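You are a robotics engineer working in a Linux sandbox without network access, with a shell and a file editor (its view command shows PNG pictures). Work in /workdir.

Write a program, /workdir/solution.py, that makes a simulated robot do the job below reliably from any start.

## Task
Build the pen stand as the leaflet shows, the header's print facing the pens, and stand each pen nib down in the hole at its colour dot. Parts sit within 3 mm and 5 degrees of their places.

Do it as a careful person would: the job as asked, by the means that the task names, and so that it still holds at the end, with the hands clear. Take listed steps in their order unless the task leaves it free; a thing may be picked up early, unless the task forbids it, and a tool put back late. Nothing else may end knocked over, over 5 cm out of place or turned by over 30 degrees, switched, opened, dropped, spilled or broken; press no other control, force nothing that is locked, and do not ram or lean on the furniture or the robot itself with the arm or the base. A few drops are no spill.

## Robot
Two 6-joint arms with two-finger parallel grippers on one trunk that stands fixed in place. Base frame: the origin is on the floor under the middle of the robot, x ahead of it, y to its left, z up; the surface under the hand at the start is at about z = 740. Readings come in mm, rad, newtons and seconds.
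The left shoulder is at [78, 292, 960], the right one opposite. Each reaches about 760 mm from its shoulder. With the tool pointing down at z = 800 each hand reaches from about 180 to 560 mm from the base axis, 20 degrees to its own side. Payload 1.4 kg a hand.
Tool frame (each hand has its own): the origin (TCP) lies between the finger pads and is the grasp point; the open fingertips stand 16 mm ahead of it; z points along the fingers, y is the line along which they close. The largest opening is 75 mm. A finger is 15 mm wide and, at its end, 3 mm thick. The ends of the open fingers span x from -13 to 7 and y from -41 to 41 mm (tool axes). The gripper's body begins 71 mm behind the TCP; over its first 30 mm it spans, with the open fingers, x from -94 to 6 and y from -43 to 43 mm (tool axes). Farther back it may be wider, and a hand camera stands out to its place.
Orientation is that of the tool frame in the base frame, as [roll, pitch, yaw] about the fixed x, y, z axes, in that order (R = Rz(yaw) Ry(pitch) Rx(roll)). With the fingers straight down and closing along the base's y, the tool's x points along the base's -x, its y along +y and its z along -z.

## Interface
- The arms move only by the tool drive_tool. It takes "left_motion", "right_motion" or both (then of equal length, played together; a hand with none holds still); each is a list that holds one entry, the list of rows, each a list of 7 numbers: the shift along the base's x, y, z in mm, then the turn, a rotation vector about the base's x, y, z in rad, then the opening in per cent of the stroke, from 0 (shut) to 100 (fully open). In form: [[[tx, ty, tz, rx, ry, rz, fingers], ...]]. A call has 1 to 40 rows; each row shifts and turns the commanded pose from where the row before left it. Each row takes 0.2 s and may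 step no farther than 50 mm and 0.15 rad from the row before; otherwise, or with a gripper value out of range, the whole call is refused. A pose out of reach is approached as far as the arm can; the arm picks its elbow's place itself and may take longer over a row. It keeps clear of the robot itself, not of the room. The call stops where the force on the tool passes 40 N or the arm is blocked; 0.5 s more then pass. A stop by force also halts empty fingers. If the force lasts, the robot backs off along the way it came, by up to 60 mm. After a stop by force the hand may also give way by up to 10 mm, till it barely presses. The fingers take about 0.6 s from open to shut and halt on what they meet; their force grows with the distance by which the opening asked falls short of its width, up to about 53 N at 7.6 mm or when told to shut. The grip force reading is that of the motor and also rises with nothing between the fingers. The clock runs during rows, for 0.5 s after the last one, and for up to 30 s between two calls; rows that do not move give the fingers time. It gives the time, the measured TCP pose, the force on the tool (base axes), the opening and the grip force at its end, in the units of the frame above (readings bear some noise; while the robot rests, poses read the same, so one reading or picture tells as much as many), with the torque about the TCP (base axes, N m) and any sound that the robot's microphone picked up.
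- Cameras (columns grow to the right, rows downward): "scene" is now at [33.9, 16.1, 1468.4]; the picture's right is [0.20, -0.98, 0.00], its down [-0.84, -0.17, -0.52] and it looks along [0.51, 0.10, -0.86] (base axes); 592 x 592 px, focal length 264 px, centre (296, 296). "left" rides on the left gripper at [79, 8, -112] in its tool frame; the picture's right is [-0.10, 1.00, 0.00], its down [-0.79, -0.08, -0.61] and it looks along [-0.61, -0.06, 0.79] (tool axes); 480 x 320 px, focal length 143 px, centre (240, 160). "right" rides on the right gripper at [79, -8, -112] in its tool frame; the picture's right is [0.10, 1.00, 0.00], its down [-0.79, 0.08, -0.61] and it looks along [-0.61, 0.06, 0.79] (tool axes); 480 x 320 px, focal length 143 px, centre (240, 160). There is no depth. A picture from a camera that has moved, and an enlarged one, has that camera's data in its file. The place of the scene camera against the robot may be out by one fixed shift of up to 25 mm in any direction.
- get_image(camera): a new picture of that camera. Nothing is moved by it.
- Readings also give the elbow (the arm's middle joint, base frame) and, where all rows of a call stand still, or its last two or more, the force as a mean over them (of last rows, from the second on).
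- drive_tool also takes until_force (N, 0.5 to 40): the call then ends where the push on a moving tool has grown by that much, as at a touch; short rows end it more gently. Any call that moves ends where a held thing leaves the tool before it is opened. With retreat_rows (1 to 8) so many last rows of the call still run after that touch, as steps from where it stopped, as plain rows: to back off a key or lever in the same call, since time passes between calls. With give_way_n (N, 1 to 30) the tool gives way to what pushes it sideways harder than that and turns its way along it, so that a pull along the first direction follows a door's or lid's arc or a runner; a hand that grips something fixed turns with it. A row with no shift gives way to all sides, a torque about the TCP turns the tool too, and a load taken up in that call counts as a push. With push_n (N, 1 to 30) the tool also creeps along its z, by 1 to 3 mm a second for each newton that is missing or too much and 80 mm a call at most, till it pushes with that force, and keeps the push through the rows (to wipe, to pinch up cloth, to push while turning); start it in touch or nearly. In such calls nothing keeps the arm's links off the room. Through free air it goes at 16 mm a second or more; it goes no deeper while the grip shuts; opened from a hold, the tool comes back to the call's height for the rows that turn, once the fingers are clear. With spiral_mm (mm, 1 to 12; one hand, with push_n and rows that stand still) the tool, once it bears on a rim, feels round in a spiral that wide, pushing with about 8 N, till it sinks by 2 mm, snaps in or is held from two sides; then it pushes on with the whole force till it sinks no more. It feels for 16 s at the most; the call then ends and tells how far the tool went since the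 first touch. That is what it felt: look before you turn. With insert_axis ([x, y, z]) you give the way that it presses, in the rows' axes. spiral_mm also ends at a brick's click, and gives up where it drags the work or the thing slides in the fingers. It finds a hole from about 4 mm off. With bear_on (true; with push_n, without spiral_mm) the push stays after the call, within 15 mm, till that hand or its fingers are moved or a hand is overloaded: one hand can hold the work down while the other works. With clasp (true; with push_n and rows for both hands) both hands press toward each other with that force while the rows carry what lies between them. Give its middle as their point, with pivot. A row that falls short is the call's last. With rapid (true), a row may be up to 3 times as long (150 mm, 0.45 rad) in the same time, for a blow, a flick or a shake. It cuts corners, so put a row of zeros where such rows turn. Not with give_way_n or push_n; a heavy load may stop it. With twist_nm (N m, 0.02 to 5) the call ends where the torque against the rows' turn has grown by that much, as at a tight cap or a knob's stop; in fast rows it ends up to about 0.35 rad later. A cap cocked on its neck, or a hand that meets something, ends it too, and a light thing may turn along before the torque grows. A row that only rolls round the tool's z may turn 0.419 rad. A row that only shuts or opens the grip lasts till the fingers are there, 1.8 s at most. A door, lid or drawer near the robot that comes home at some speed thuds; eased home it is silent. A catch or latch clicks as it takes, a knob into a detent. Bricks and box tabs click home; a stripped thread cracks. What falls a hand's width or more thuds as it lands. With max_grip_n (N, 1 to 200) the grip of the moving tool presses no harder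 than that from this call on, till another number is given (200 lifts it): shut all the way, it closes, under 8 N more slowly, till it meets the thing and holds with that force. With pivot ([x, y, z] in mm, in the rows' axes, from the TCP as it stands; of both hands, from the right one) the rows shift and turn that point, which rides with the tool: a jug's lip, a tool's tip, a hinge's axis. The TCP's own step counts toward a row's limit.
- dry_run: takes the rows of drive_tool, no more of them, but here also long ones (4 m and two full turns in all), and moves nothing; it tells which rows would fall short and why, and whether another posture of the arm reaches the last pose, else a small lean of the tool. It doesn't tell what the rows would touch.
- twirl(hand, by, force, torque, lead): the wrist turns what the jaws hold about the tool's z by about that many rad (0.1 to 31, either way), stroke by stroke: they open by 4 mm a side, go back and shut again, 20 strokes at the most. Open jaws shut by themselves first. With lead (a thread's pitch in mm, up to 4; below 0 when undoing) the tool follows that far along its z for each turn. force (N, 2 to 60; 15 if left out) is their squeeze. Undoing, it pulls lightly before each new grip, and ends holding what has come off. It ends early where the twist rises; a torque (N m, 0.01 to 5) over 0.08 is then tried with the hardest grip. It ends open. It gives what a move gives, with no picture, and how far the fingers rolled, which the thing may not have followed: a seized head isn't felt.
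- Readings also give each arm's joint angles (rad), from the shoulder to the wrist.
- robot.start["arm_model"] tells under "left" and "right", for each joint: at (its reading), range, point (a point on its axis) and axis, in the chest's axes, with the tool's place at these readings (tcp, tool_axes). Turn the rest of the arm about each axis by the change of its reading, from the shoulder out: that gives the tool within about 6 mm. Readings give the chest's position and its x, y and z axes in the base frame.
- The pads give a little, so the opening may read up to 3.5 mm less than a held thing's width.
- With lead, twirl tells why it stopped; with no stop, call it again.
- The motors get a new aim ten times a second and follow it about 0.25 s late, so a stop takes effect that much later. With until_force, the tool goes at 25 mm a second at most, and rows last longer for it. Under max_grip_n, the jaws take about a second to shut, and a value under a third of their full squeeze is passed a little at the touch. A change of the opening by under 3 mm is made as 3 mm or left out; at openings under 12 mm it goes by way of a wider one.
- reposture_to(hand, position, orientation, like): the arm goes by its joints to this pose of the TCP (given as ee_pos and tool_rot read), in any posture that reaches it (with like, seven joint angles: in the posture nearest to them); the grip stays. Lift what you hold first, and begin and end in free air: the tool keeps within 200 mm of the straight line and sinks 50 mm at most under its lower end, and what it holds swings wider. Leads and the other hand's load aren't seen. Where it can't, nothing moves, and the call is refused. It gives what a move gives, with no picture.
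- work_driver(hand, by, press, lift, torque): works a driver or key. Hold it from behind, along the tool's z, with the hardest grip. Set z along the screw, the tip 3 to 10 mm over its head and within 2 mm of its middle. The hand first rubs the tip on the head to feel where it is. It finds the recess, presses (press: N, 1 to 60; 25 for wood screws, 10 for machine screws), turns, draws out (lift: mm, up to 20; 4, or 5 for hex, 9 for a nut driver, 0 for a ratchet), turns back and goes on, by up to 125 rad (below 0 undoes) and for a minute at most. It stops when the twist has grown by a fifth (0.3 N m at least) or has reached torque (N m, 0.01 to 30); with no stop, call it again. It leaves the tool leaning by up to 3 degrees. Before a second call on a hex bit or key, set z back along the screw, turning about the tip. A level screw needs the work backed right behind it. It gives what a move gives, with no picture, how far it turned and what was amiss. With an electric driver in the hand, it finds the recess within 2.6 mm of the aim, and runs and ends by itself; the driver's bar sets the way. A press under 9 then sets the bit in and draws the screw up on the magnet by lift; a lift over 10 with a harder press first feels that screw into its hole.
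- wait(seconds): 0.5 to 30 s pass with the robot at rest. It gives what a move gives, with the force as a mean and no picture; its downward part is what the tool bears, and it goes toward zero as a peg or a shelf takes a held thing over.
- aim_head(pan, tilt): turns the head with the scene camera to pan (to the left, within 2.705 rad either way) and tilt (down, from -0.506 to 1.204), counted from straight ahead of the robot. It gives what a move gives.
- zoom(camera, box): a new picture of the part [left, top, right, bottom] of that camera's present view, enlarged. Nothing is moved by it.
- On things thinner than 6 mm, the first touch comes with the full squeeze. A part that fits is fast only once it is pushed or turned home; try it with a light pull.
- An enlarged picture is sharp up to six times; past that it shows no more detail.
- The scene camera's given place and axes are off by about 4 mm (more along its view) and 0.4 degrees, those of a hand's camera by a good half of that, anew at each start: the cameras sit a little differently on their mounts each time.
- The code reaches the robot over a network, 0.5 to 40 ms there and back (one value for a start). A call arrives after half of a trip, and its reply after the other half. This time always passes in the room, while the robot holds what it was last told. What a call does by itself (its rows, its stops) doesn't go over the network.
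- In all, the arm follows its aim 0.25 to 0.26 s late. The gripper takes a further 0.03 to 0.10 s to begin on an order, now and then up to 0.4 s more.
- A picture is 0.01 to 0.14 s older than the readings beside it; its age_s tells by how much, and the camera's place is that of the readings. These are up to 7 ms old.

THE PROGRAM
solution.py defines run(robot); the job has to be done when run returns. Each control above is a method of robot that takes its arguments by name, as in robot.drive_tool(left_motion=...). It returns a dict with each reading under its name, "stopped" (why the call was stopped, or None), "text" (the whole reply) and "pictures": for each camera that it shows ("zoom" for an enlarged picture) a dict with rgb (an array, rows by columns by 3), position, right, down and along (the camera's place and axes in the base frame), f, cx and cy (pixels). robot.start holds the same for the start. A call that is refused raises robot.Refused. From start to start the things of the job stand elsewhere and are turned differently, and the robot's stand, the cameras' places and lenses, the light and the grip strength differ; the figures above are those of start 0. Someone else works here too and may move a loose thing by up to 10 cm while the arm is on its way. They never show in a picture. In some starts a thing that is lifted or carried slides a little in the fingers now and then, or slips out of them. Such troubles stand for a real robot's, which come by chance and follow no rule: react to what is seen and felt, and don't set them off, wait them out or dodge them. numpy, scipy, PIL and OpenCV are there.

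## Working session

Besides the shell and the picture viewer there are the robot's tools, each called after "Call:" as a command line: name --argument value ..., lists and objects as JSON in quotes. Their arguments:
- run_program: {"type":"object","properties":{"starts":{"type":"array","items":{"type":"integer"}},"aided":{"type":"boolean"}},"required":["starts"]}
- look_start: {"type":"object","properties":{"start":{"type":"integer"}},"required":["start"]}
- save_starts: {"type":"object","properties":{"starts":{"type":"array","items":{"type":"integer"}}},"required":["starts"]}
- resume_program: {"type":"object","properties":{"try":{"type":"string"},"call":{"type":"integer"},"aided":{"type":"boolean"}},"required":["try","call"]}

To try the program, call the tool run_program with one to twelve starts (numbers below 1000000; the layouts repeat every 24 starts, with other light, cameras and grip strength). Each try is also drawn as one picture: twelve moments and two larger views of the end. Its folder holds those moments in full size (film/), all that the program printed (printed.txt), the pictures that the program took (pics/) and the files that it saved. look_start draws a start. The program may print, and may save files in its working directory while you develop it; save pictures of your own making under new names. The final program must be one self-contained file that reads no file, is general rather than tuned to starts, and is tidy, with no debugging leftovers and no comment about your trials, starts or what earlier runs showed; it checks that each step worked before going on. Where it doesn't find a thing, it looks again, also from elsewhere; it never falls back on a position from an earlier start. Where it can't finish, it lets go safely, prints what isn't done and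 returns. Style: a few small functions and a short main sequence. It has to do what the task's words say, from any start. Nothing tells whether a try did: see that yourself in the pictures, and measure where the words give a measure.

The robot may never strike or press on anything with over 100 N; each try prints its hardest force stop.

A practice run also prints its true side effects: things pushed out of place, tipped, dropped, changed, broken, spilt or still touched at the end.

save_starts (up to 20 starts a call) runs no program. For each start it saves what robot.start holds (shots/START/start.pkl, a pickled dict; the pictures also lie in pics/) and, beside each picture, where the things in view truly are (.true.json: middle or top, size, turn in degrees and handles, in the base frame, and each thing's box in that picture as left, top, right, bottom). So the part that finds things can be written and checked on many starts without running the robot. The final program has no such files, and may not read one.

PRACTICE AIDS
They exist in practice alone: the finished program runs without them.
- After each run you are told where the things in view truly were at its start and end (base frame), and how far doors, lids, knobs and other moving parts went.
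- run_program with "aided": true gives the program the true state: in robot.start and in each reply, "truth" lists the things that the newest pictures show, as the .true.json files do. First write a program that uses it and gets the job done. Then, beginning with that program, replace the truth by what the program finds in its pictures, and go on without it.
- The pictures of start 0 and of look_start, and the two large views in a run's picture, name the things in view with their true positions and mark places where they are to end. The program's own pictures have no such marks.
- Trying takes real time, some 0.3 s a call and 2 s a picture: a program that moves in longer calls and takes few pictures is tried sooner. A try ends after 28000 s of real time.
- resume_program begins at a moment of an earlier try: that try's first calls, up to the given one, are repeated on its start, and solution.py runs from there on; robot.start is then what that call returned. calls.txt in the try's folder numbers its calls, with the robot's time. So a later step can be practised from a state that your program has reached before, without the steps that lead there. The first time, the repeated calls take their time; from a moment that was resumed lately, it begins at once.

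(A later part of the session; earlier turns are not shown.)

```bash
cd /workdir; cat src/cell.py
```

```text
# ---------------------------------------------------------------- the things of the job

WHITE, GREEN, BLUE, WOOD = (200, 203, 210), (60, 145, 130), (92, 132, 152), (150, 112, 72)
TABLE_TOP = np.array(rect(450, 0, 560, 1000, TABLE) + rect(800, 0, 0, 600, 1010))
AWAY = pose((-3000, 0, 3000))
HALF_TURNS = np.stack([flat(0, 0, a, 0) for a in (0, np.pi)])
ALL_TURNS = np.stack([flat(0, 0, a, 0) for a in np.arange(24) * np.pi / 12])
Grip = collections.namedtuple('Grip', 'pose merit width')


def grips(width, points, turns, tilts, middle=(0, 0), depths=(16,), frame=np.eye(4)):
    """Tool poses on a thing, with the fingertips past the point by the depth. Upright, deep and near the middle is best."""
    return [Grip(frame @ pose(p, rz(turn) @ ry(-tilt) @ DOWN) @ back(16 - depth),
                 depth / 200 - abs(tilt) / 8 - norm(p[:2] - middle) / 500, width)
            for p, turn, tilt, depth in itertools.product(np.array(points, float), np.radians(turns), np.radians(tilts), depths)]


def pinches(width, thickness, points, turns):
    """Grips on a thin thing that has fallen on its side, with the fingertips right down on the table."""
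    depths = {tilt: (thickness / 2 + 0.5 - 6 * np.cos(np.radians(tilt))) / np.sin(np.radians(tilt)) for tilt in (52, 60, 68, 78, 90)}
    return [grip for tilt in depths for grip in grips(width, points, turns, (tilt, -tilt), points[0][:2], (depths[tilt],))]


class Slot(Body):
    """A place for a part, in a holder or on the table.

    The part comes to it from the approach. Over the last stretch, depth, it is guided; the very last bit, fall, it may slide by itself.
    """

    def __init__(self, local, holder=None, approach=(0, 0, 25), depth=10, fall=0):
        super().__init__(local, parent=holder)
        self.approach, self.lift, self.depth, self.fall = pose(approach), approach[2], depth, fall

    def far(self):
        return self.T @ inv(self.local) @ self.approach @ self.local


class Thing(Body):
    """Something on the table, with its colour and the ways to grip it."""

    def __init__(self, name, shape, tint, grips=(), yaws=np.arange(0, 360, 7.5)):
        super().__init__(AWAY, shape, name=name)
        self.tint, self.grips, self.yaws, self.rests, self.fallen = tint, grips, yaws, [np.eye(4)], False

    def stir(self, scale):
        """Allow for what it may have moved since it was last seen."""
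        if isinstance(self.parent, Arm):
            self.loosen(*scale * np.array([(1, 0.1, 1), (0.1, 0.5, 0.1)]), inv(self.local))
        elif self.parent:
            self.loosen(0.1 * scale, np.multiply(self.wobble, scale))
        elif self.fallen:
            self.loosen(0.7 * scale, 0.5 * scale, pose(self.shape.middle))
        else:
            self.loosen(*scale * np.array([(0.5, 0.5, 0.03), (0.02, 0.02, 0.2)]))


class Part(Thing):
    """A thing that goes from its berth to its place in the stand, led by its guides. Its turns leave it looking the same."""

    def __init__(self, name, shape, tint, grips, berth, place, guides, turns=HALF_TURNS[:1], wobble=0.03, rests=(), spares=()):
        super().__init__(name, shape, tint, grips)
        self.place, self.guides, self.turns, self.wobble, self.spares = place, np.array(guides, float), turns, wobble, list(spares)
        self.lying = [pose(-R @ shape.middle * (1, 1, 0) - Z * (shape.corners @ R[2]).min(), R) for R in rests or [np.eye(3)]]
        self.sit(berth)

    def sit(self, slot):
        self.parent, self.local, self.berth = slot.parent, slot.local, slot

    def come_loose(self, T):
        """It is in no slot: it may lie in any way, and may need other grips."""
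        self.berth = Slot(self.berth.T, approach=(0, 0, self.place.depth + 15))
        self.grips, self.rests = self.grips + self.spares * (not self.fallen), self.lying
        self.parent, self.local, self.fallen = None, T, True


def make_holders():
    rims = range(-30, 31, 10)
    back_rim = grips(31, [(x, 55, 22) for x in (-40, 0, 40)], (0, 180), rims, depths=(6,))
    side_rims = grips(31, [(x, 18, 22) for x in (-82, 82)], (90, 270), rims, depths=(6,))
    return (Thing('base', base_shape(), WHITE, back_rim + side_rims),
            Thing('rack', slab(170, 170, 26, 1), WOOD, grips(22, [(x, -74, 26) for x in (-12, 8, 28)], (0, 180), rims, (0, -74), (8,))),
            Thing('plate rest', rest_shape(), WOOD), Thing('pen block', slab(220, 50, 40, 1), WOOD),
            Thing('leaflet', leaflet_shape(), WHITE, yaws=np.arange(-135, -45, 2)))


def make_panel(side, base, rack):
    points = [(0, 28, 102), (0, 28, 110), (0, 28, 116), (0, 14, 96), (0, 42, 96)]
    return Part(('right' if side > 0 else 'left') + ' side panel', panel_shape(), WHITE,
                grips(5, points, (90, -90), range(-45, 46, 9), (0, 12)) + grips(5, [(0, 20, 98)], (90, -90), range(-45, 46, 9), (0, 12), (28,)),
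                Slot(flat(8, -60 if side > 0 else -5, side * np.pi / 2, 11), rack, (0, 0, 32), 15),
                Slot(pose((80 * side, -10, 7)), base, (0, 0, 34), 15), [(0, -40, 0), (0, 40, 0)],
                rests=[ry(np.pi / 2), ry(-np.pi / 2)], spares=pinches(52, 5, [(0, 28, 80), (0, 28, 95)], (0, 180)))


def make_block(base):
    def over(face):
        points = [(x, 0, 9) for x in (0, 20, -20, 40, -40)]
        return grips(42 + face % 2 * 4, points, (0,), range(-60, 61, 10), frame=pose((0, 0, 23), rx(face * np.pi / 2)))
    return Part('step block', block_shape(), GREEN, over(0), Slot(AWAY), Slot(pose((0, 18, 16)), base, (0, 0, 120), 6),
                rect(0, 0, 132, 42, 0), HALF_TURNS, rests=[rx(0), rx(np.pi / 2), rx(np.pi), ry(np.pi / 2)], spares=over(1) + over(2) + over(3))


def make_header(base, rack):
    points = [(x, 0, z) for x in (0, 30, -30, 60, -60) for z in (222, 205, 190)] + [(x, 0, z) for x in (-62, 62) for z in (165, 135, 105)]
    return Part('header', header_shape(), WHITE, grips(3, points, (0, 180), range(-90, 91, 10)),
                Slot(pose((0, 54.5, 11), rx(-0.04)), rack, (0, 0, 24), 15), Slot(pose((0, 56, 7)), base, (0, 10, 29), 15),
                [(-60, 0, 0), (60, 0, 0)], wobble=(0.25, 0.03, 0.03), rests=[rx(np.pi / 2), rx(-np.pi / 2)])


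def make_plate(name, holes, y, place, base, rest):
    points = [(s * x, 0, 3) for s in (1, -1) for x in (10, 35, 58, 68, 74, 80)]
    return Part(name, plate_shape(holes), BLUE, grips(46, points, (0,), range(-60, 61, 5), depths=(1.5, 3.5, 6)),
                Slot(pose((0, y, 14)), rest), Slot(pose(place), base, (0, -12, 28), 10, 4), [(-80, 0, 0), (80, 0, 0)], HALF_TURNS)


def make_pen(x, hole, base, tray):
    return Part('pen', pen_shape(), None, grips(11, [(0, 0, 132)], (0,), range(0, 71, 10)), Slot(pose((x, 0, 6)), tray, (0, 0, 50), 34, 4),
                Slot(pose(hole), base, (0, 0, 98), 75, 4), [(0, 0, 0), (0, 0, 60)], ALL_TURNS, (0.25, 0.25, 0),
                rests=[ry(np.pi / 2)], spares=pinches(11, 11, [(0, 0, z) for z in (132, 108, 74)], (0,)))


def chroma(rgb):
    return (np.array(rgb) + 12) / (np.sum(rgb) + 36)


def on_table(shift, turn):
    return spread((shift, shift, 0), (0, 0, turn))


class Cell:
    """The robot and everything round it, as far as it is known. The parts are in the leaflet's order."""

    def __init__(self, robot):
        self.robot, self.arms, self.surveyed = robot, [Arm(robot, hand) for hand in SIGN], False
        self.arms[0].other, self.arms[1].other = self.arms[::-1]
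        base, rack, rest, tray, _ = holders = self.base, self.rack, self.rest, self.tray, self.leaflet = make_holders()
        holes = [(x, 18, 44) for x in BACK_HOLES] + [(x, -38, 4) for x in FRONT_HOLES]
        self.block, self.header = make_block(base), make_header(base, rack)
        self.pens = [make_pen(x, hole, base, tray) for x, hole in zip(SPARE_HOLES, holes)]
        self.parts = [make_panel(1, base, rack), make_panel(-1, base, rack), self.block, self.header,
                      make_plate('front plate', FRONT_HOLES, 40, (0, -38, 72), base, rest),
                      make_plate('back plate', BACK_HOLES, -40, (0, 18, 114), base, rest), *self.pens]
        self.things = [*holders, *self.parts]
        self.lenses, T = robot.start['pictures'], camera_pose(robot.start['pictures']['scene'])
        self.head = Body(pose(T[:3, 3]), doubt=spread((0, 0, 14), (0.4, 0.4, 0)))
        self.eye = Body(pose(R=T[:3, :3]), parent=self.head, name='scene')

    def group(self, thing):
        """A thing and what it holds; or a part, its holder and the rest that is in there."""
        holder = thing.parent or thing
        return [thing] + [t for t in self.things if t is not thing and holder in (t, t.parent)]

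    def scene(self):
        return self.things + [b for arm in self.arms for b in arm.bodies()]

    def obstacles(self, *but):
        return np.concatenate([ROOM, solids_of([t for t in self.things if t not in but])])

    def shoot(self, camera, points, pad=8):
        """An enlarged picture of the given points."""
        whole = View(self.lenses[camera.name], camera)
        uv = whole.project(points).clip(0, whole.size)
        half = np.maximum(np.ptp(uv, axis=0) / 2 + pad, 40)
        half = np.minimum((half / whole.size).max(), 0.5) * whole.size
        middle = ((uv.min(0) + uv.max(0)) / 2).clip(half, whole.size - half)
        reply = self.robot.zoom(camera=camera.name, box=[round(v) for v in (*(middle - half), *(middle + half))])
        return View(reply['pictures']['zoom'], camera)
```

```bash
cd /workdir; cat src/plan.py src/see.py
```

```text
# ---------------------------------------------------------------- choosing grips, viewpoints and places

BACK, WIDE = 45, 24
Transfer = collections.namedtuple('Transfer', 'ease arm number width before after openings')


def stations(T, grasps, far):
    """The tool's poses round its grips on a thing at T: at them, drawn back from them, and as the thing is lifted to far."""
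    return np.stack([T @ grasps, T @ grasps @ back(BACK), up((far - T)[..., 2, 3].mean() / 2) @ T @ grasps, far @ grasps])


def fits(arm, qs, opening, obstacles, own=None):
    """Whether the arm has room at each of these joint readings, also from the thing that it grips if that is given."""
    for q in qs:
        fingers, palm, links = arm.solids(q, opening)
        if (fingers[:, :16, 2].min() < TABLE - 1.8 or gap(fingers, obstacles[1:], 3) < 1.9 or gap(palm, obstacles, 8) < 7
                or gap(links[1:], obstacles, 11) < 10 or own is not None and gap(np.concatenate([palm, links[2:]]), own, 7) < 6):
            return False
    return True


def plan_transfer(cell, part, slot):
    """The best way to take a part and put it in a slot, or None.

    Before and after are the tool's poses in the part's frame at the two ends; they differ by a turn that doesn't show.
    """
    obstacles, options, arms, choice = cell.obstacles(part), [], cell.arms, part.grips
    ends = [(part.T, up(part.berth.lift) @ part.T), (up(slot.fall) @ slot.T, slot.far())]
    if part.parent in arms:
        arms, choice, ends[0] = [part.parent], [Grip(inv(part.local), 0, part.parent.plan.width)], ends[1]
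    grasps, merits, widths = map(np.array, zip(*choice))
    qs = {(arm, k): arm.joints(stations(T, part.turns @ grasps[:, None], far)) for arm in arms for k, (T, far) in enumerate(ends)}
    for arm in arms:
        ease = np.minimum(slack(qs[arm, 0]).min(0)[:, :, None], slack(qs[arm, 1]).min(0)[:, None])
        travel = np.abs(qs[arm, 0][0][:, :, None] - qs[arm, 1][0][:, None]).sum(-1)
        score = np.minimum(ease, 0.25) + merits[:, None, None] - 0.015 * travel
        options += [(score[n], ease[n], arm, *n) for n in zip(*np.nonzero(ease > 0.04))]

    @functools.cache
    def play(arm, g, turn, k):
        """By how much the fingers can open at that end."""
        at, own, widest = qs[arm, k][:, g, turn], part.shape.at(ends[k][0]), 0
        if fits(arm, at[[0, 2, 3]], widths[g], obstacles):
            for extra in itertools.takewhile(lambda e: fits(arm, at[:2], min(widths[g] + e, STROKE), obstacles, own), (10, WIDE, 50)):
                widest = extra
        return widest

    for least, (_, ease, arm, g, i, j) in itertools.product((WIDE, 10), sorted(options, key=lambda option: -option[0])):
        if play(arm, g, j, 1) and play(arm, g, i, 0) >= least:
            openings = widths[g] + play(arm, g, i, 0), widths[g] + play(arm, g, j, 1)
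            return Transfer(ease, arm, g, widths[g], part.turns[i] @ grasps[g], part.turns[j] @ grasps[g], openings)
    return None


def table_slots(cell, part, obstacles):
    """Places for a part on the table, in the scene camera's sight. The near ones that have much room come first."""
    here, others, ranked = apply(part.T, part.shape.middle), [t for t in cell.things if t is not part], []
    for x, y, rest in itertools.product(range(245, 570, 25), range(-320, 420, 35), part.rests):
        for yaw in np.arange(0, 2 * np.pi / (1 + (len(part.turns) == 2)), np.pi / 4):
            T = flat(x, y, yaw) @ rest
            room = gap(part.shape.at(T), obstacles, 45)
            if room > 12 and not hidden(cell.eye.T[:3, 3], apply(T, part.guides), others).any():
                ranked.append((norm((x, y) - here[:2]) / 20 - room, len(ranked), Slot(T)))
    return [slot for *_, slot in sorted(ranked)]


def plan_detour(cell, part):
    """A slot to put a part in meanwhile, from which a new grip takes it to its place."""
    slots = table_slots(cell, part, cell.obstacles(part)[1:])[:500] if part.fallen or part is cell.block else []
    for slot in [part.berth] * (part.parent in cell.arms) + slots:
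        with supposing(cell):
            part.sit(slot)
            onward = plan_transfer(cell, part, part.place)
        if onward and (onward.ease > 0.1 or slot is part.berth) and plan_transfer(cell, part, slot):
            return slot
    raise Trouble(f'no hand can take the {part.name} to its place')


def glide(A, B, turn):
    """Poses on the table from A to B, turning by the given angle."""
    n = 2 + int(max(norm(B[:3, 3] - A[:3, 3]) / 6, abs(turn) / 0.05))
    return np.stack([flat(*(A[:2, 3] + t * (B[:2, 3] - A[:2, 3])), yaw_of(A) + t * turn) for t in np.linspace(0, 1, n)])


def plan_glide(cell, thing, goal):
    """A free way over the table for a thing to a goal, straight or by way of a place to turn at, or None."""
    start, obstacles = thing.T, cell.obstacles(*cell.group(thing))[1:]
    need = min(10, gap(thing.shape.at(start), obstacles) - 1)
    turn = wrap(yaw_of(goal) - yaw_of(start))
    for turn in [turn] + [turn - np.sign(turn) * 2 * np.pi] * int(abs(turn) > 2):
        ways = [glide(start, goal, turn)]
        for dx, dy in sorted(itertools.product(range(-75, 76, 25), repeat=2), key=norm):
            A, B = (flat(*(start[:2, 3] + goal[:2, 3]) / 2 + (dx, dy), yaw_of(T)) for T in (start, goal))
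            ways.append(np.concatenate([glide(start, A, 0), glide(A, B, turn), glide(B, goal, 0)]))
        for way in ways:
            if all(gap(thing.shape.at(way[i]), obstacles, 11) >= need for k in (8, 1) for i in range(0, len(way), k)):
                return way
    return None


def plan_stroke(cell, thing, way):
    """The grip that slides a thing farthest along a way, as (arm, grip, how many of its poses), or None."""
    obstacles, options, best = cell.obstacles(*cell.group(thing)), [], None
    for arm in [arm for arm in cell.arms if not arm.load]:
        qs = arm.joints(stations(way[:, None], np.stack([grip.pose for grip in thing.grips]), up(30) @ way[:, None]))
        ease = np.minimum.accumulate(slack(qs).min(0))
        options += [(n / len(way) + min(ease[n - 1, g], 0.2) + thing.grips[g].merit, arm, thing.grips[g], qs[:2, :n, g])
                    for g, n in enumerate((ease > 0.06).sum(0)) if n > 1]
    for _, arm, grip, qs in sorted(options, key=lambda option: -option[0]):
        owns = (np.concatenate([t.shape.at(T @ inv(thing.T) @ t.T) for t in cell.group(thing)]) for T in way)
        n = next((i for i, own in zip(range(qs.shape[1]), owns) if not fits(arm, qs[:, i], grip.width + WIDE, obstacles, own)), qs.shape[1])
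        if n > (best[2] if best else 1):
            best = arm, grip, n
        if n == qs.shape[1]:
            break
    return best


@contextlib.contextmanager
def supposing(cell):
    """Things may be moved about in thought; afterwards they are back where they were."""
    saved = [dict(vars(thing)) for thing in cell.things]
    try:
        yield
    finally:
        for thing, state in zip(cell.things, saved):
            vars(thing).update(state)


def plan_rack(cell):
    """Where the rack should stand for the header to be in reach, as (ease, pose). It is moved as little as will do."""
    rack, here, home, best = cell.rack, cell.rack.T, cell.rack.home, (0, None)
    moves = [flat(home[0, 3] - d, home[1, 3], yaw_of(home) + np.radians(a)) for d in (0, 28) for a in (19, -19)]
    with supposing(cell):
        for rack.local in [here] + moves:
            if rack.local is here or gap(rack.shape.at(rack.T), cell.obstacles(*cell.group(rack))[1:]) > 8:
                plan = plan_transfer(cell, cell.header, cell.header.place)
                if plan and plan[0] > best[0] + 0.02:
                    best = plan[0], rack.local
                if best[0] > 0.09:
                    break
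    return best


def ease_of_building(cell, least):
    """How far from their limits the joints can stay while the parts go into the stand; nought if that is too little."""
    worst = 0.2
    with supposing(cell):
        for part in cell.parts:
            if part.parent is cell.base:
                continue
            if part.local is AWAY:
                ease = worst
            elif part is cell.header and part.parent is cell.rack:
                ease, T = plan_rack(cell)
                ease *= 1 if T is cell.rack.local else 0.45
            else:
                ease = (plan_transfer(cell, part, part.place) or [0])[0]
            worst = min(worst, ease)
            if worst < least:
                log('   no plan for', part.name)  #DBG
                return 0
            part.sit(part.place)
    return worst


def plan_base(cell):
    """Where the base should stand for the arms to do it all, as (ease, pose)."""
    base, here, best = cell.base, cell.base.T, (0, None)
    others, fixed = cell.obstacles(*cell.group(base))[1:], cell.obstacles(*cell.group(base), cell.block)[len(ROOM):]

    def cost(T):
        away = norm(T[:2, 3] - here[:2, 3]) / 200 + abs(wrap(yaw_of(T) + 1.5)) * 2 + norm((T[:2, 3] - (400, 40)) / (100, 200))
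        return away - gap(base.shape.at(T), fixed, 90) / 60 - 0.6 * (T is here)

    spots = [flat(x, y, np.radians(yaw)) for x in range(320, 481, 20) for y in range(-100, 201, 20) for yaw in range(-102, -65, 9)]
    spots = sorted([here] + [T for T in spots if gap(base.shape.at(T), others) > 12], key=cost)
    for n, T in enumerate(spots[:300]):
        with supposing(cell):
            base.local = T
            ease = ease_of_building(cell, best[0] + 0.01)
        log('   layout', p6(T), round(ease, 2))  #DBG
        if ease and (T is here or plan_glide(cell, base, T) is not None):
            best = ease, T
        if best[0] > max(0.15 - 0.002 * n, 0.03):
            break
    return best


def plan_layout(cell):
    """Where the base should stand, and where the step block should wait if it is in the way."""
    base, block = cell.base, cell.block
    ease, spot = plan_base(cell)
    if ease < 0.05:
        with supposing(cell):
            block.local = AWAY
            better, goal = plan_base(cell)
            way = plan_glide(cell, base, goal) if better > ease + 0.03 else None
        if way is not None:
            swept = np.concatenate([cell.obstacles(block)[1:]] + [base.shape.at(T) for T in way[::-2]])
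            for wait in table_slots(cell, block, swept)[:60]:
                with supposing(cell):
                    if plan_transfer(cell, block, wait):
                        block.local, base.local = wait.local, goal
                        if ease_of_building(cell, ease + 0.03):
                            return goal, wait
    if spot is None:
        raise Trouble('there is no place for the base from which the arms reach everything')
    return spot, None


def information(cell, camera, part):
    """What an enlarged picture from a camera would tell of a part's pose against the stand."""
    view = View(cell.lenses[camera.name], camera)
    J = np.vstack([Edges(view, b, cell.scene(), [part, camera]).J for b in [part] + cell.group(cell.base)])
    H = 4 * J.T @ J + np.linalg.inv(block_diag(spread(1e3, 1e3), spread(3, 0.5)))
    return H[:6, :6] - H[:6, 6:] @ np.linalg.solve(H[6:, 6:], H[6:, :6])


def plan_watch(cell, arm, part, slot):
    """Joint readings from which an arm's camera best sees a part, and how it stands to a slot if the other arm holds it."""
    worker, start, options = arm.other, arm.q, [arm.q]
    stops = [worker.q] + ([worker.joints(slot.T @ inv(part.local))] if slot else [])
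    obstacles = np.concatenate([cell.obstacles()] + [solids for q in stops for solids in worker.solids(q, STROKE)])
    target = apply(up(slot.depth) @ slot.T if slot else part.T, part.guides).mean(0)
    turns = np.stack([rz(roll) @ rx(side) @ ry(0.21) for roll in np.linspace(-1.5, 1.5, 7) for side in (-0.5, 0, 0.5)])
    for bearing, slope, distance in itertools.product(np.radians(range(-150, 151, 25)), np.radians((35, 52, 68)), (240, 320)):
        sight = rz(bearing) @ ry(-slope) @ DOWN
        qs = arm.joints(np.stack([pose(target - distance * sight[:, 2] - R @ arm.mount[:3, 3], R) for R in sight @ turns]))
        qs = sorted(qs[slack(qs) > 0.12], key=lambda q: np.abs(q - start).sum())
        options += list(itertools.islice((q for q in qs[:8] if arm.room(q, obstacles) > 38), 1))
    known = information(cell, cell.eye, part) + information(cell, worker.camera, part) + np.linalg.inv(spread(3, 3))
    levers = [np.hstack([np.eye(3), np.cross(np.eye(3), guide).T])[:2 if slot else 3] for guide in part.guides]

    def blur(q):
        arm.assume(q)
        cov = np.linalg.inv(known + information(cell, arm.camera, part))
        arm.assume(start)
        return max(np.trace(A @ cov @ A.T) for A in levers) * (1 + 0.05 * np.abs(q - start).sum() + 0.4 * (q is not start))

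    options = sorted(options[int(arm.room(start, obstacles) < 30):], key=blur)
    log('   watch', len(options), [round(blur(q) ** 0.5, 3) for q in options[:3]], options[0] is start)  #DBG
    return options[:3]


# ---------------------------------------------------------------- moving about and looking

PARKED, LOOKOUT = (170, 480, 1010, 0.87, 0), (290, 200, 1060, -0.2, 0.25)


def posture(arm, x, y, z, yaw, tilt):
    """Joint readings for a pose that is given for the left side."""
    side = -SIGN[arm.hand]
    return arm.joints(pose((x, side * y, z), rz(side * yaw) @ ry(-tilt) @ DOWN))


def go(cell, arm, q, margin=22, polite=False):
    """Take an arm to joint readings by a free way. The other arm makes room if it has to."""
    beside = np.concatenate([*arm.other.solids(arm.other.q, arm.other.width)])
    obstacles = np.concatenate([cell.obstacles(arm.load), beside])
    for least in (margin, margin / 2)[:1 + polite] if arm.room(q, beside) > 25 else ():
        route = find_route(arm, q, obstacles, least)
        log('   route', arm.hand, route and len(route), least, round(arm.room(arm.q, obstacles)), round(arm.room(q, obstacles)))  #DBG
        if route:
            return arm.sweep(route)
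    if polite:
        raise Trouble(f'the {arm.name} finds no free way')
    park(cell, arm.other)
    go(cell, arm, q, margin, polite=True)


def park(cell, *arms):
    """Take arms out of the scene camera's view of the table."""
    for arm in arms:
        if np.abs(posture(arm, *PARKED) - arm.q).max() > 0.1:
            go(cell, arm, posture(arm, *PARKED), 30, polite=True)


def watch(cell, arm, part, slot=None):
    """Put a hand's camera where it sees a part well, and the slot that it is to go into."""
    for q in plan_watch(cell, arm, part, slot):
        with contextlib.suppress(Trouble):
            return q is arm.q or go(cell, arm, q, polite=True)


def corners(*bodies):
    return solids_of(bodies)[:, :16].reshape(-1, 3)


def likeness(view, thing, scene):
    """How well the picture's colour at a thing agrees with the thing's own, from 0 to 1."""
    colour = view.colour(apply(thing.T, thing.shape.spots), scene, thing)
    return np.exp(-(norm(chroma(colour) - chroma(thing.tint)) / 0.14) ** 2)


def best_pose(cell, thing, view, poses):
    """Try a thing, with what it holds, in each of the poses, and leave it in the one that fits the picture best. Gives a score."""
    group, scene, ranked = cell.group(thing), cell.scene(), []
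    for thing.local in poses:
        thing.doubt = spread(0, 0)
        thing.stir(14)
        fit = Fit([view.camera.parent, thing], scene).add(view, *group)
        hits = np.concatenate([e.hits & ~view.taken[tuple(e.uv.astype(int).clip(0, view.size - 1).T[::-1])] for e in fit.sets])
        colour = 0.4 + 0.6 * np.mean([likeness(view, t, scene) for t in group if t.tint is not None] or 1)
        ranked.append((colour * (2 * hits.sum() - len(hits)), colour * hits.sum() / (len(hits) + 8), len(ranked), thing.local))
        fit.undo()
    _, score, _, thing.local = max(ranked)
    log('find', thing.name, view.camera.name, np.round(sorted(r[:2] for r in ranked)[::-1][:4], 2).tolist(), p6(thing.T))  #DBG
    return score


def locate(cell, thing, camera):
    """Search one camera's view of the table for a thing, and make sure in a close view. Tells whether it is found."""
    def shoot(points):
        view = cell.shoot(camera, points)
        view.discount([t for t in cell.things if t not in cell.group(thing)], (cell.leaflet, cell.header))
        return view

    table, slots = shoot(TABLE_TOP), [thing.berth.T, thing.place.T] if thing.fallen else []
    if best_pose(cell, thing, table, scan_table(table, cell.group(thing), thing.rests, thing.yaws) + slots) < 0.35:
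        return False
    spot = min((thing.T @ inv(rest) for rest in thing.rests), key=lambda T: -T[2, 2])
    poses = [thing.T] + [spot @ turn @ rest for turn in HALF_TURNS for rest in thing.rests]
    return best_pose(cell, thing, shoot(corners(*cell.group(thing))), poses) > 0.45


def find(cell, thing):
    """Search the whole table for a thing: with the scene camera, then with the camera of each free hand."""
    for arm in [None] + [arm for arm in cell.arms if not arm.load]:
        thing.local = AWAY
        park(cell, *cell.arms)
        if arm:
            go(cell, arm, posture(arm, *LOOKOUT), 45)
        if locate(cell, thing, arm.camera if arm else cell.eye):
            return park(cell, *cell.arms)
    thing.local = AWAY
    raise Trouble(f'the {thing.name} is not to be seen')


def survey(cell):
    """Find everything, and set the scene camera right by the things' known sizes and the level table."""
    holders = [thing for thing in cell.things if thing.parent is None]
    for thing in holders:
        find(cell, thing)
    holders.remove(cell.leaflet)
    for part in cell.parts:
        if part.parent:
            part.doubt = spread((1, 1, 0.2), np.multiply(part.wobble, 5) + (0, 0, 0.5))
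    fit = Fit([cell.head, *holders, *(part for part in cell.parts if part.parent)], cell.things)
    for thing in holders:
        view = cell.shoot(cell.eye, corners(*cell.group(thing)))
        for member in cell.group(thing):
            fit.add(view, member)
    fit.keep()
    log('survey', p6(cell.head.T), np.round([fit.support(t) for t in cell.things], 2))  #DBG
    cell.head.doubt, cell.rack.home, cell.surveyed = spread(0, 0), cell.rack.T, True


def calibrate(cell, arm):
    """Find how a hand's camera sits against the fingers, and how far the arm's readings are out."""
    go(cell, arm, posture(arm, *LOOKOUT), 45)
    fingers = list(arm.fingers.values())
    view = cell.shoot(arm.camera, np.vstack([apply(f.T, f.shape.samples[:, :3]) for f in fingers]))
    fit = Fit([arm.camera], []).add(view, *fingers)
    snap(cell, fit); log('mount', p6(inv(arm.mount) @ arm.camera.local))  #DBG
    fit.keep()
    things = [t for t in cell.things if t not in (cell.block, cell.leaflet)]
    fit = Fit([arm], cell.scene()).add(cell.shoot(arm.camera, corners(*things, cell.leaflet)), *things)
    snap(cell, fit)  #DBG
    if fit.support(*things) < 0.55:
        fit.undo()
        raise Trouble(f'the camera of the {arm.name} does not show the table as expected')
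    fit.keep()
    arm.calibrated = True
    log('bias', arm.hand, np.degrees(arm.bias[:6]), arm.bias[6:])  #DBG


def measure(cell, arms, *groups, around=None):
    """Measure groups of things, and with them the arms, in new pictures from the scene camera and the hands' cameras.

    What doesn't agree is searched for more widely, and a view that still doesn't is left out. The first of each group has to show.
    """
    def fit_to(views):
        fit = Fit([*arms, *things], cell.scene())
        for group, view in itertools.product(groups, views):
            fit.add(view, *group)
        snap(cell, fit)  #DBG
        return fit, [view for view in views if fit.support(*things, view=view, unseen=0.8) > 0.62]

    things = [thing for group in groups for thing in group]
    views = [cell.shoot(camera, corners(*things) if around is None else around) for camera in [cell.eye] + [arm.camera for arm in arms]]
    for body in (*arms, *things):
        body.stir(1)
    fit, good = fit_to(views)
    suspects = [t for t in things if fit.support(t, unseen=0.8) < 0.52] + [arm for arm, view in zip(arms, views[1:]) if view not in good]
    if suspects:
        log('   SUSPECTS', [b.name for b in suspects])  #DBG
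        fit.undo()
        for body in suspects:
            body.stir(7)
        fit, good = fit_to(views)
    if 0 < len(good) < len(views):
        log('   DROPPED', [v.camera.name for v in views if v not in good])  #DBG
        fit.undo()
        fit, good = fit_to(good)
    missing = [group[0] for group in groups if fit.support(group[0]) < 0.3 or not good]
    if missing:
        fit.undo()
        raise Trouble(f'the {missing[0].name} is not where it was')
    fit.keep()
    return fit


def inspect(cell, part):
    """See from two sides how a fallen part lies; it may have fallen into its place."""
    arm = min((arm for arm in cell.arms if not arm.load), key=lambda arm: SIGN[arm.hand] * part.T[1, 3])
    watch(cell, arm, part)
    measure(cell, [arm], cell.group(cell.base), [part])
    log('FALLEN', part.name, p6(part.T), apply(part.T, part.shape.middle))  #DBG
    if max(offset(part.T, part.place.T, part.guides)) < 3:
        part.sit(part.place)
    park(cell, arm)


def review(cell):
    """See that the things are where they are thought to be, and search for those that are not."""
    for thing in cell.things:
        if thing.parent is None and thing is not cell.leaflet:
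            try:
                fit = measure(cell, [], cell.group(thing))
            except Trouble:
                find(cell, thing)
                fit = measure(cell, [], cell.group(thing))
            for part in cell.group(thing)[1:]:
                log('   review', part.name, round(fit.support(part, unseen=0.8), 2))  #DBG
                if fit.support(part, unseen=0.8) < 0.25:
                    part.come_loose(AWAY)
            if thing.fallen:
                inspect(cell, thing)
```

```bash
cd /workdir; cat src/job.py; echo ------; cat src/log.py src/dbg.py resume.py; cat /tmp/ed.py /tmp/ck.py /tmp/off.py
```

```text
# ---------------------------------------------------------------- gripping and placing

def offset(A, B, points):
    """How far the points lie apart in two poses: sideways, and higher in the first."""
    d = apply(A, points) - apply(B, points)
    return norm(d[:, :2]).max(), d[:, 2].max()


def lower(arm, T):
    """Lower the tool to T; where it meets a rim it lifts and tries again a little to the side. Tells whether it got there."""
    for shift in ((0, 0, 0), (0, 1.5, 0), (0, -1.5, 0), (1.5, 0, 0), (-1.5, 0, 0)):
        if any(shift):
            above = up(arm.T[2, 3] - T[2, 3] + 4) @ T
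            arm.trace([above, above @ pose(shift), above @ pose(shift)], SHAKE)
        arm.slide(T @ pose(shift), 3, SHAKE)
        log('    lower', shift, p6(inv(T) @ arm.T), round(arm.T[2, 3] - T[2, 3], 1))  #DBG
        if arm.T[2, 3] - T[2, 3] < 3.2:
            return True
    return False


def surround(cell, arm, thing, grasp, opening):
    """Bring the open fingers round a thing, looking on the way."""
    group = [thing] + [t for t in cell.group(thing.parent or thing) if t is not thing]
    arm.grip(opening)
    go(cell, arm, arm.joints(thing.T @ grasp @ back(BACK)))
    measure(cell, [arm], group)
    arm.settle(thing.T @ grasp @ back(14), 2)
    measure(cell, [arm], group, around=apply(thing.T @ grasp, box(*[(-60, 60)] * 3).corners))
    if thing in cell.parts:
        arm.settle(thing.T @ grasp, 1.3, tries=3)
    else:
        arm.settle(thing.T @ grasp @ back(7), 0.8)
        if not lower(arm, up(-1.5) @ thing.T @ grasp):
            raise Trouble(f'the fingers do not get round the rim of the {thing.name}')
    log('   at grasp', p6(inv(thing.T @ grasp) @ arm.T))  #DBG


def take_hold(cell, arm, thing, grasp, opening):
    surround(cell, arm, thing, grasp, opening)
    arm.grip(0)
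    log('   width', thing.name, arm.width)  #DBG
    if not arm.holds(thing):
        arm.grip(opening)
        raise Trouble(f'the fingers missed the {thing.name}')


def let_go(arm, opening):
    """Open a little, so that what was held comes to rest between the fingers; then open wide and draw back."""
    arm.relax()
    arm.load = None
    if opening > arm.width + 8:
        arm.grip(arm.width + 4.5)
    arm.grip(opening)
    arm.slide(arm.T @ back(BACK), 7, SHAKE)


def pick(cell, part, goal):
    """Take a part out of its holder, with a grip that also suits its goal. Gives the arm that holds it."""
    plan = plan_transfer(cell, part, goal)
    if not plan:
        raise Trouble(f'no hand can take the {part.name} to its place')
    arm = plan.arm
    log('PICK', part.name, arm.hand, round(plan.ease, 2), p6(plan.before), plan.openings)  #DBG
    if not arm.load:
        part.merits = part.merits - 0.1 * (np.arange(len(part.merits)) == plan.number)
        take_hold(cell, arm, part, plan.before, plan.openings[0])
        part.origin = part.T @ plan.before @ inv(plan.after)
        part.parent, part.local, part.doubt, arm.load = arm, inv(plan.after), spread(0, 0), part
        part.loosen((2, 0.7, 2), (0.8, 1.5, 0.8), plan.after)
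        arm.settle(up(part.lift) @ arm.T, 4, pace=5, tries=2)
    arm.plan = plan
    measure(cell, [arm], [part])
    log('   in hand', p6(part.local @ arm.plan.after), arm.width)  #DBG
    return arm


def put_down(cell, arm, goal):
    """Set the held part down outside the stand."""
    part = arm.load
    go(cell, arm, arm.joints(up(part.lift) @ goal @ inv(part.local)))
    with contextlib.suppress(Trouble):
        measure(cell, [arm], [part])
    arm.settle(up(part.lift - 6) @ goal @ inv(part.local), 1)
    lower(arm, up(-1.5) @ goal @ inv(part.local))
    part.parent, part.local, part.doubt = None, goal, on_table(3, 2)
    let_go(arm, part.width + 10)


def watch(cell, arm, part, goal):
    """Put the idle hand's camera where it sees a part go in."""
    for q in plan_watch(cell, arm, part, goal):
        with contextlib.suppress(Trouble):
            return q is arm.q or go(cell, arm, q, polite=True)


def seat(cell, arm, part):
    """Bring a held part over its slots by sight and lower it into them."""
    def tool(height):
        return up(height) @ cell.base.T @ part.place @ inv(part.local)

    def check(height):
        measure(cell, cell.arms, cell.group(cell.base), [part])
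        log('   part off', height, p6(inv(up(height) @ cell.base.T @ part.place) @ part.T), 'in hand', p6(part.local @ arm.plan.after))  #DBG
        return offset(part.T, up(height) @ cell.base.T @ part.place, part.guides)

    hover = part.depth + 4
    for height in (part.approach[2, 3], hover, hover):
        part.stir(3)
        check(height)
        for n in range(4):
            arm.settle(tool(hover + 3 * (n == 0)), 1.2 if n == 0 else 0.6, apply(part.local, part.guides), pace=5, tries=3)
            if check(hover)[0] < (0.5 if n == 0 else 0.9):
                break
        if all(lower(arm, tool(h)) for h in np.linspace(part.depth - 7, part.fall, 1 + part.depth // 30)):
            arm.slide(tool(part.fall - 2), 3, SHAKE)
            aside, above = check(0)
            if aside < 2.7 and above < part.fall + 2.5:
                return
        arm.slide(tool(hover + 3), 4, SHAKE)
    raise Trouble(f'the {part.name} does not go in')


# ---------------------------------------------------------------- the steps of the job

def slide(cell, thing, goal):
    """Pinch a thing's rim and slide it over the table, stroke by stroke."""
    marks, opening = rect(0, 0, 150, 150, 0), thing.width + (WIDE if thing is cell.base else 5)
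    for _ in range(5):
        if offset(thing.T, goal, marks)[0] < 6:
            return
        way = plan_glide(cell, thing, goal)
        stroke = way is not None and plan_stroke(cell, thing, way)
        if not stroke:
            break
        arm, grasp, n = stroke
        log('STROKE', thing.name, arm.hand, p6(grasp), n, len(way), p6(way[n - 1]))  #DBG
        take_hold(cell, arm, thing, grasp, opening)
        arm.trace(way[:n] @ grasp, SHAKE)
        for attempt in range(3):
            thing.local, thing.doubt = level(arm.T @ inv(grasp)), on_table(4, 3) + spread(0.5, 0.3)
            measure(cell, [arm], cell.group(thing))
            log('   slid', p6(inv(way[n - 1]) @ thing.T))  #DBG
            if attempt == 2 or n < len(way) or offset(thing.T, goal, marks)[0] < 3:
                break
            arm.slide(level(goal) @ inv(level(thing.T)) @ arm.intended(), 4, SHAKE)
        let_go(arm, opening)
        thing.local, thing.doubt = level(thing.T), on_table(2, 1)
        measure(cell, [arm], cell.group(thing))
    raise Trouble(f'the {thing.name} cannot be slid to where it is needed')


def arrange(cell):
    """Slide the base to where the arms can do all that is left, having moved the step block if it is in the way."""
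    spot, wait = plan_layout(cell)
    if wait is not None:
        put_down(cell, pick(cell, cell.block, wait), wait)
        measure(cell, [], [cell.block])
    slide(cell, cell.base, spot)


def insert(cell, part):
    """Put a part into the stand, and see that it sits there."""
    if part is cell.header and part.parent is cell.rack:
        slide(cell, cell.rack, plan_rack(cell)[1])
    arm = pick(cell, part, cell.base.T @ part.place)
    go(cell, arm, arm.joints(cell.base.T @ part.place @ part.approach @ inv(part.local)))
    watch(cell, arm.other, part, cell.base.T @ part.place)
    seat(cell, arm, part)
    part.parent, part.local, part.doubt = cell.base, part.place, spread((0.7, 0.7, 1.5), np.multiply(part.wobble, 5) + 0.3)
    let_go(arm, arm.plan.openings[1])
    measure(cell, cell.arms, [part] + [t for t in cell.group(cell.base) if t is not part])
    log('SEATED', part.name, p6(inv(part.place) @ part.local))  #DBG
    if max(offset(part.local, part.place, part.guides)) > 4:
        part.attach(None)
        part.lift = part.depth + 12
        raise Trouble(f'the {part.name} is not home')


def leans(cell):
    """Whether the header, which has play in its slot, has tipped out of the upright."""
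    return cell.header.parent is cell.base and offset(cell.header.local, cell.header.place, [(0, 0, 120)])[0] > 2.6


def straighten(cell):
    """Nudge a leaning header upright between the fingers, without gripping it."""
    header = cell.header
    for _ in range(2):
        plan = leans(cell) and plan_transfer(cell, header, cell.base.T @ header.place)
        if not plan:
            return
        log('STRAIGHTEN', plan.arm.hand, p6(inv(header.place) @ header.local), p6(plan.before), plan.openings)  #DBG
        surround(cell, plan.arm, header, plan.before, plan.openings[0])
        plan.arm.grip(header.width + 4)
        plan.arm.settle(cell.base.T @ header.place @ plan.before, 1, pace=3)
        let_go(plan.arm, plan.openings[1])
        header.local = header.place
        header.stir(5)
        measure(cell, [plan.arm], cell.group(cell.base))
        log('   now', p6(inv(header.place) @ header.local))  #DBG


def match_pens(cell):
    """Give each pen the hole whose dot has its colour, and put the pens in the leaflet's order: the back row first."""
    park(cell, *cell.arms)
    for holder in (cell.base, cell.tray):
        measure(cell, [], cell.group(holder))
    spots = [(cell.header, (x, -1.5, 126.5), 4) for x in BACK_HOLES] + [(cell.base, (x, -70, 11), 3) for x in FRONT_HOLES]
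    spots = [apply(thing.T, np.add(p, [r * np.array([np.cos(a), 0, np.sin(a)]) for a in range(12)])) for thing, p, r in spots]
    caps = [apply(pen.T, [(0, 0, z) for z in range(124, 143, 2)]) for pen in cell.pens]
    dots, tints = ([view.colour(points) for view in [cell.shoot(cell.eye, np.vstack(sets))] for points in sets] for sets in (spots, caps))
    log('dots', np.round(dots).tolist(), 'caps', np.round(tints).tolist())  #DBG
    cost = norm(np.array([chroma(c) for c in dots])[:, None] - [chroma(c) for c in tints])
    order, holes = linear_sum_assignment(cost)[1], [pen.place for pen in cell.pens]
    log('order', order, cost.round(2).tolist())  #DBG
    cell.parts[6:] = cell.pens = [cell.pens[k] for k in order]
    for pen, k, hole in zip(cell.pens, order, holes):
        pen.tint, pen.place = tints[k], hole


def withdraw(cell, arm):
    """Bring a hand out from among the things, with its load if it still has one."""
    arm.relax()
    if arm.load and not arm.holds(arm.load):
        arm.load.parent, arm.load.local, arm.load = None, AWAY, None
    if not arm.load and arm.opening < 12:
        arm.grip(arm.width + 8)
    if arm.room(arm.q, cell.obstacles(arm.load)) < 8:
        with contextlib.suppress(Trouble):
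            arm.slide(up(arm.load.depth + 10) @ arm.T if arm.load else arm.T @ back(30), 6, SHAKE)


def take_stock(cell):
    """Clear the view, and learn where everything is."""
    if cell.surveyed:
        for arm in cell.arms:
            withdraw(cell, arm)
        park(cell, *cell.arms)
        review(cell)
    else:
        survey(cell)
    for arm in cell.arms:
        if not arm.calibrated:
            calibrate(cell, arm)


def missing(cell):
    return [part for part in cell.parts if part.parent is not cell.base]


def build(cell):
    """Do what is left of the job, in the leaflet's order."""
    take_stock(cell)
    if cell.block in missing(cell):
        arrange(cell)
    while todo := missing(cell):
        checkpoint(cell)  #DBG
        straighten(cell)
        if todo[0].tint is None:
            match_pens(cell)
        else:
            insert(cell, todo[0])
    checkpoint(cell)  #DBG
    straighten(cell)
    park(cell, *cell.arms)
    review(cell)
    log('END', *(f'\n   {p.name} {p6(inv(p.place) @ p.local)}' for p in cell.parts))  #DBG


def give_up(cell):
    """Put back what a hand still holds, and take the hands away."""
    for arm in cell.arms:
        with contextlib.suppress(Trouble, cell.robot.Refused):
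            withdraw(cell, arm)
            if arm.load:
                put_down(cell, arm, arm.load.origin)
            park(cell, arm)
    print('Not done:', ', '.join(part.name for part in missing(cell)) or 'the last check')


def run(robot):
    robot = Counting(robot)  #DBG
    cell = Cell(robot)
    restore(cell)  #DBG
    for _ in range(6):
        try:
            build(cell)
            if not missing(cell) and not leans(cell):
                return print('The pen stand is built and filled.')
        except (Trouble, robot.Refused) as trouble:
            print(f'Taking stock, as {trouble}.')
            log('TROUBLE', trouble, 'call', robot.n)  #DBG
    give_up(cell)
------
_LOG=[]
def log(*a):
    with open('log.txt','a') as f: print(*a,file=f)
_N=[0]
def snap(cell, fit):
    views=list({id(e.view):e.view for e in fit.sets}.values()); ims=[draw(v,fit,s=1) for v in views]
    ims=[cv2.resize(i,(i.shape[1]*400//i.shape[0],400),interpolation=cv2.INTER_AREA if i.shape[0]>400 else cv2.INTER_CUBIC) for i in ims]
    _N[0]+=1; cv2.imwrite('look%03d.jpg'%_N[0],np.hstack(ims),[cv2.IMWRITE_JPEG_QUALITY,88])
    bodies=list({id(e.body):e.body for e in fit.sets}.values())
    log('  look',_N[0],' '.join('%s:%s'%(b.name.replace(' ','')[:6],'/'.join('%d'%(100*fit.support(b,view=v,unseen=.8)) for v in views)) for b in bodies),'all','/'.join('%d'%(100*fit.support(*bodies,view=v,unseen=.8)) for v in views),'z %.1f'%norm(fit.z))
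RESUME=None
class Counting:
    def __init__(s,r):
        s.r,s.n,s.Refused,s.start,s.t=r,0,r.Refused,r.start,0
        if RESUME:
            s.state=pickle.loads(__import__('base64').b64decode(RESUME)); s.n=s.state['n']; s.start=s.state['start']; _N[0]=s.state['N']
    def __getattr__(s,k):
        f=getattr(s.r,k)
        def g(**kw):
            out=f(**kw); s.n+=1; s.t=out.get('time',s.t); return out
        return g
def _bodies(cell): return cell.things+cell.arms+[a.camera for a in cell.arms]+[cell.head]
_KEYS=('local','doubt','bias','aim','trim','q','width','opening','home','calibrated','reading','mount','tint','lift','origin')
def checkpoint(cell):
    B=_bodies(cell); idx=lambda b: None if b is None else [i for i,x in enumerate(B) if x is b][0]
    st=cell.robot.start; st={k:v for k,v in st.items() if k!='truth'}; st['pictures']={c:dict(p,rgb=np.zeros_like(p['rgb'])) for c,p in st['pictures'].items()}
    S=dict(n=cell.robot.n,N=_N[0],start=st,order=[idx(p) for p in cell.pens],
           bodies=[dict({k:getattr(b,k) for k in _KEYS if hasattr(b,k) and not (k=='width' and b not in cell.arms)},parent=idx(b.parent)) for b in B])
    pickle.dump(S,open('ck%04d.pkl'%cell.robot.n,'wb')); log('CHECKPOINT',cell.robot.n,'t',cell.robot.t)
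def restore(cell):
    if not RESUME: return
    S=cell.robot.state; B=_bodies(cell)
    for b,d in zip(B,S['bodies']):
        for k,v in d.items(): setattr(b,k,(None if v is None else B[v]) if k=='parent' else v)
    holes=[p.place for p in cell.pens]
    cell.parts[6:]=cell.pens=[B[i] for i in S['order']]
    for p,h in zip(cell.pens,holes): p.place=h
    for a in cell.arms: a.assume(a.q)
    cell.surveyed=True
def draw(view, fit=None, bodies=(), scene=(), s=2):
    im = cv2.resize(view.rgb[..., ::-1].astype(np.uint8), None, fx=s, fy=s, interpolation=cv2.INTER_CUBIC)
    def pt(u): return tuple(int(v) for v in np.round(((u + .5) * s - .5) * 16).clip(-1e5, 1e5))
    for e in (fit.sets if fit else []):
        if e.view is view:
            for u, t, h in zip(e.uv, e.tangent, e.hits):
                cv2.line(im, pt(u - t), pt(u + t), (0, 255, 0) if h else (0, 0, 255), 1, cv2.LINE_AA, 4)
    for b in bodies:
        e = Edges(view, b, scene)
        for u, t in zip(e.uv, e.tangent): cv2.line(im, pt(u - t), pt(u + t), (0, 255, 255), 1, cv2.LINE_AA, 4)
    return im
def draw_solids(im, view, bodies, s=2):
    for b in bodies:
        for so in b.shape.solids:
            W = apply(b.T, so.corners)
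            if apply(inv(view.camera.T), W)[:, 2].min() < 5: continue
            cv2.polylines(im, [cv2.convexHull((((view.project(W) + .5) * s - .5)).astype(np.int32))], True, (255, 0, 255), 1)
    return im
def p6(T): return np.round(np.r_[T[:3, 3], np.degrees(rotvec(T[:3, :3]))], 2)
np.set_printoptions(suppress=True, linewidth=200, precision=2)
import json, pickle, time
def true_things(st):
    T={}
    for c in ('scene','left','right'):
        for t in json.load(open(f'/workdir/shots/{st%24}/pics/000_{c}.true.json'))['things']: T[(t['name'],tuple(t['centre']))]=t
    return [T[k] for k in sorted(T)]
def true_pose(st,n): return [flat(*t['centre'][:2],np.radians(t['yaw'])) for t in true_things(st) if n in t['name']][0]
def load_pic(f):
    p=json.load(open(f[:-4]+'.json')); p['rgb']=cv2.imread(f)[...,::-1]; return p
import sys,base64,zlib,re
# python3 resume.py runs/017_start1/ck0123.pkl : embed a checkpoint in the dev solution.py
s=open('/workdir/solution.py').read()
b=base64.b64encode(zlib.compress(open(sys.argv[1],'rb').read())).decode()
s=s.replace('RESUME=None','RESUME=%r'%b).replace("__import__('base64').b64decode(RESUME)","__import__('zlib').decompress(__import__('base64').b64decode(RESUME))")
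open('/workdir/solution.py','w').write(s)
import re
def sub(f, *pairs):
    p=f'/workdir/src/{f}.py'; s=open(p).read()
    for a,b in zip(pairs[::2],pairs[1::2]):
        assert s.count(a)==1,(f,s.count(a),a)
        s=s.replace(a,b)
    open(p,'w').write(s)
def cut(f, start, end, new):
    p=f'/workdir/src/{f}.py'; s=open(p).read()
    i=s.index(start); j=s.index(end,i) if end else len(s)
    open(p,'w').write(s[:i]+new+s[j:])
import sys,glob
sys.path.insert(0,'/workdir')
for f in ('kin','shapes','vis','arm','cell','plan','see','job','dbg','log'): exec(open(f'/workdir/src/{f}.py').read())
from pic import pic
log=lambda *a:0
snap=lambda *a:0
class FR: pass
def load(run,n=None):
    global RESUME
    fs=sorted(glob.glob(f'/workdir/runs/{run}/ck*.pkl'))
    f=fs[-1] if n is None else fs[n] if n<30 else f'/workdir/runs/{run}/ck{n:04d}.pkl'
    r=FR(); r.state=pickle.load(open(f,'rb')); r.start=r.state['start']; c=Cell(r); RESUME=True; restore(c); return c
def view_of(c,run,n,cam=None): return View(load_pic(pic(run,n)),cam or c.eye)
import sys
for f in ('kin','shapes','vis','arm','cell','plan','dbg'): exec(open(f'/workdir/src/{f}.py').read())
log=lambda *a:0
class Fake:
    def __init__(s,st): s.start=pickle.load(open(f'/workdir/shots/{st}/start.pkl','rb'))
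LEAF=pickle.load(open('/workdir/leaf.pkl','rb')) if __import__('os').path.exists('/workdir/leaf.pkl') else None
def world(st):
    c=Cell(Fake(st))
    for th,n in ((c.base,'stand base'),(c.rack,'slotted'),(c.rest,'plate rest'),(c.tray,'pen block'),(c.block,'step block')): th.local=true_pose(st,n)
    if LEAF: c.leaflet.local=LEAF[st]
    c.rack.home=c.rack.T
    return c
def gs(G): return '(%d,%d,%d t%d)'%(*G[:3,3],np.degrees(np.arccos(-G[2,2])))
```

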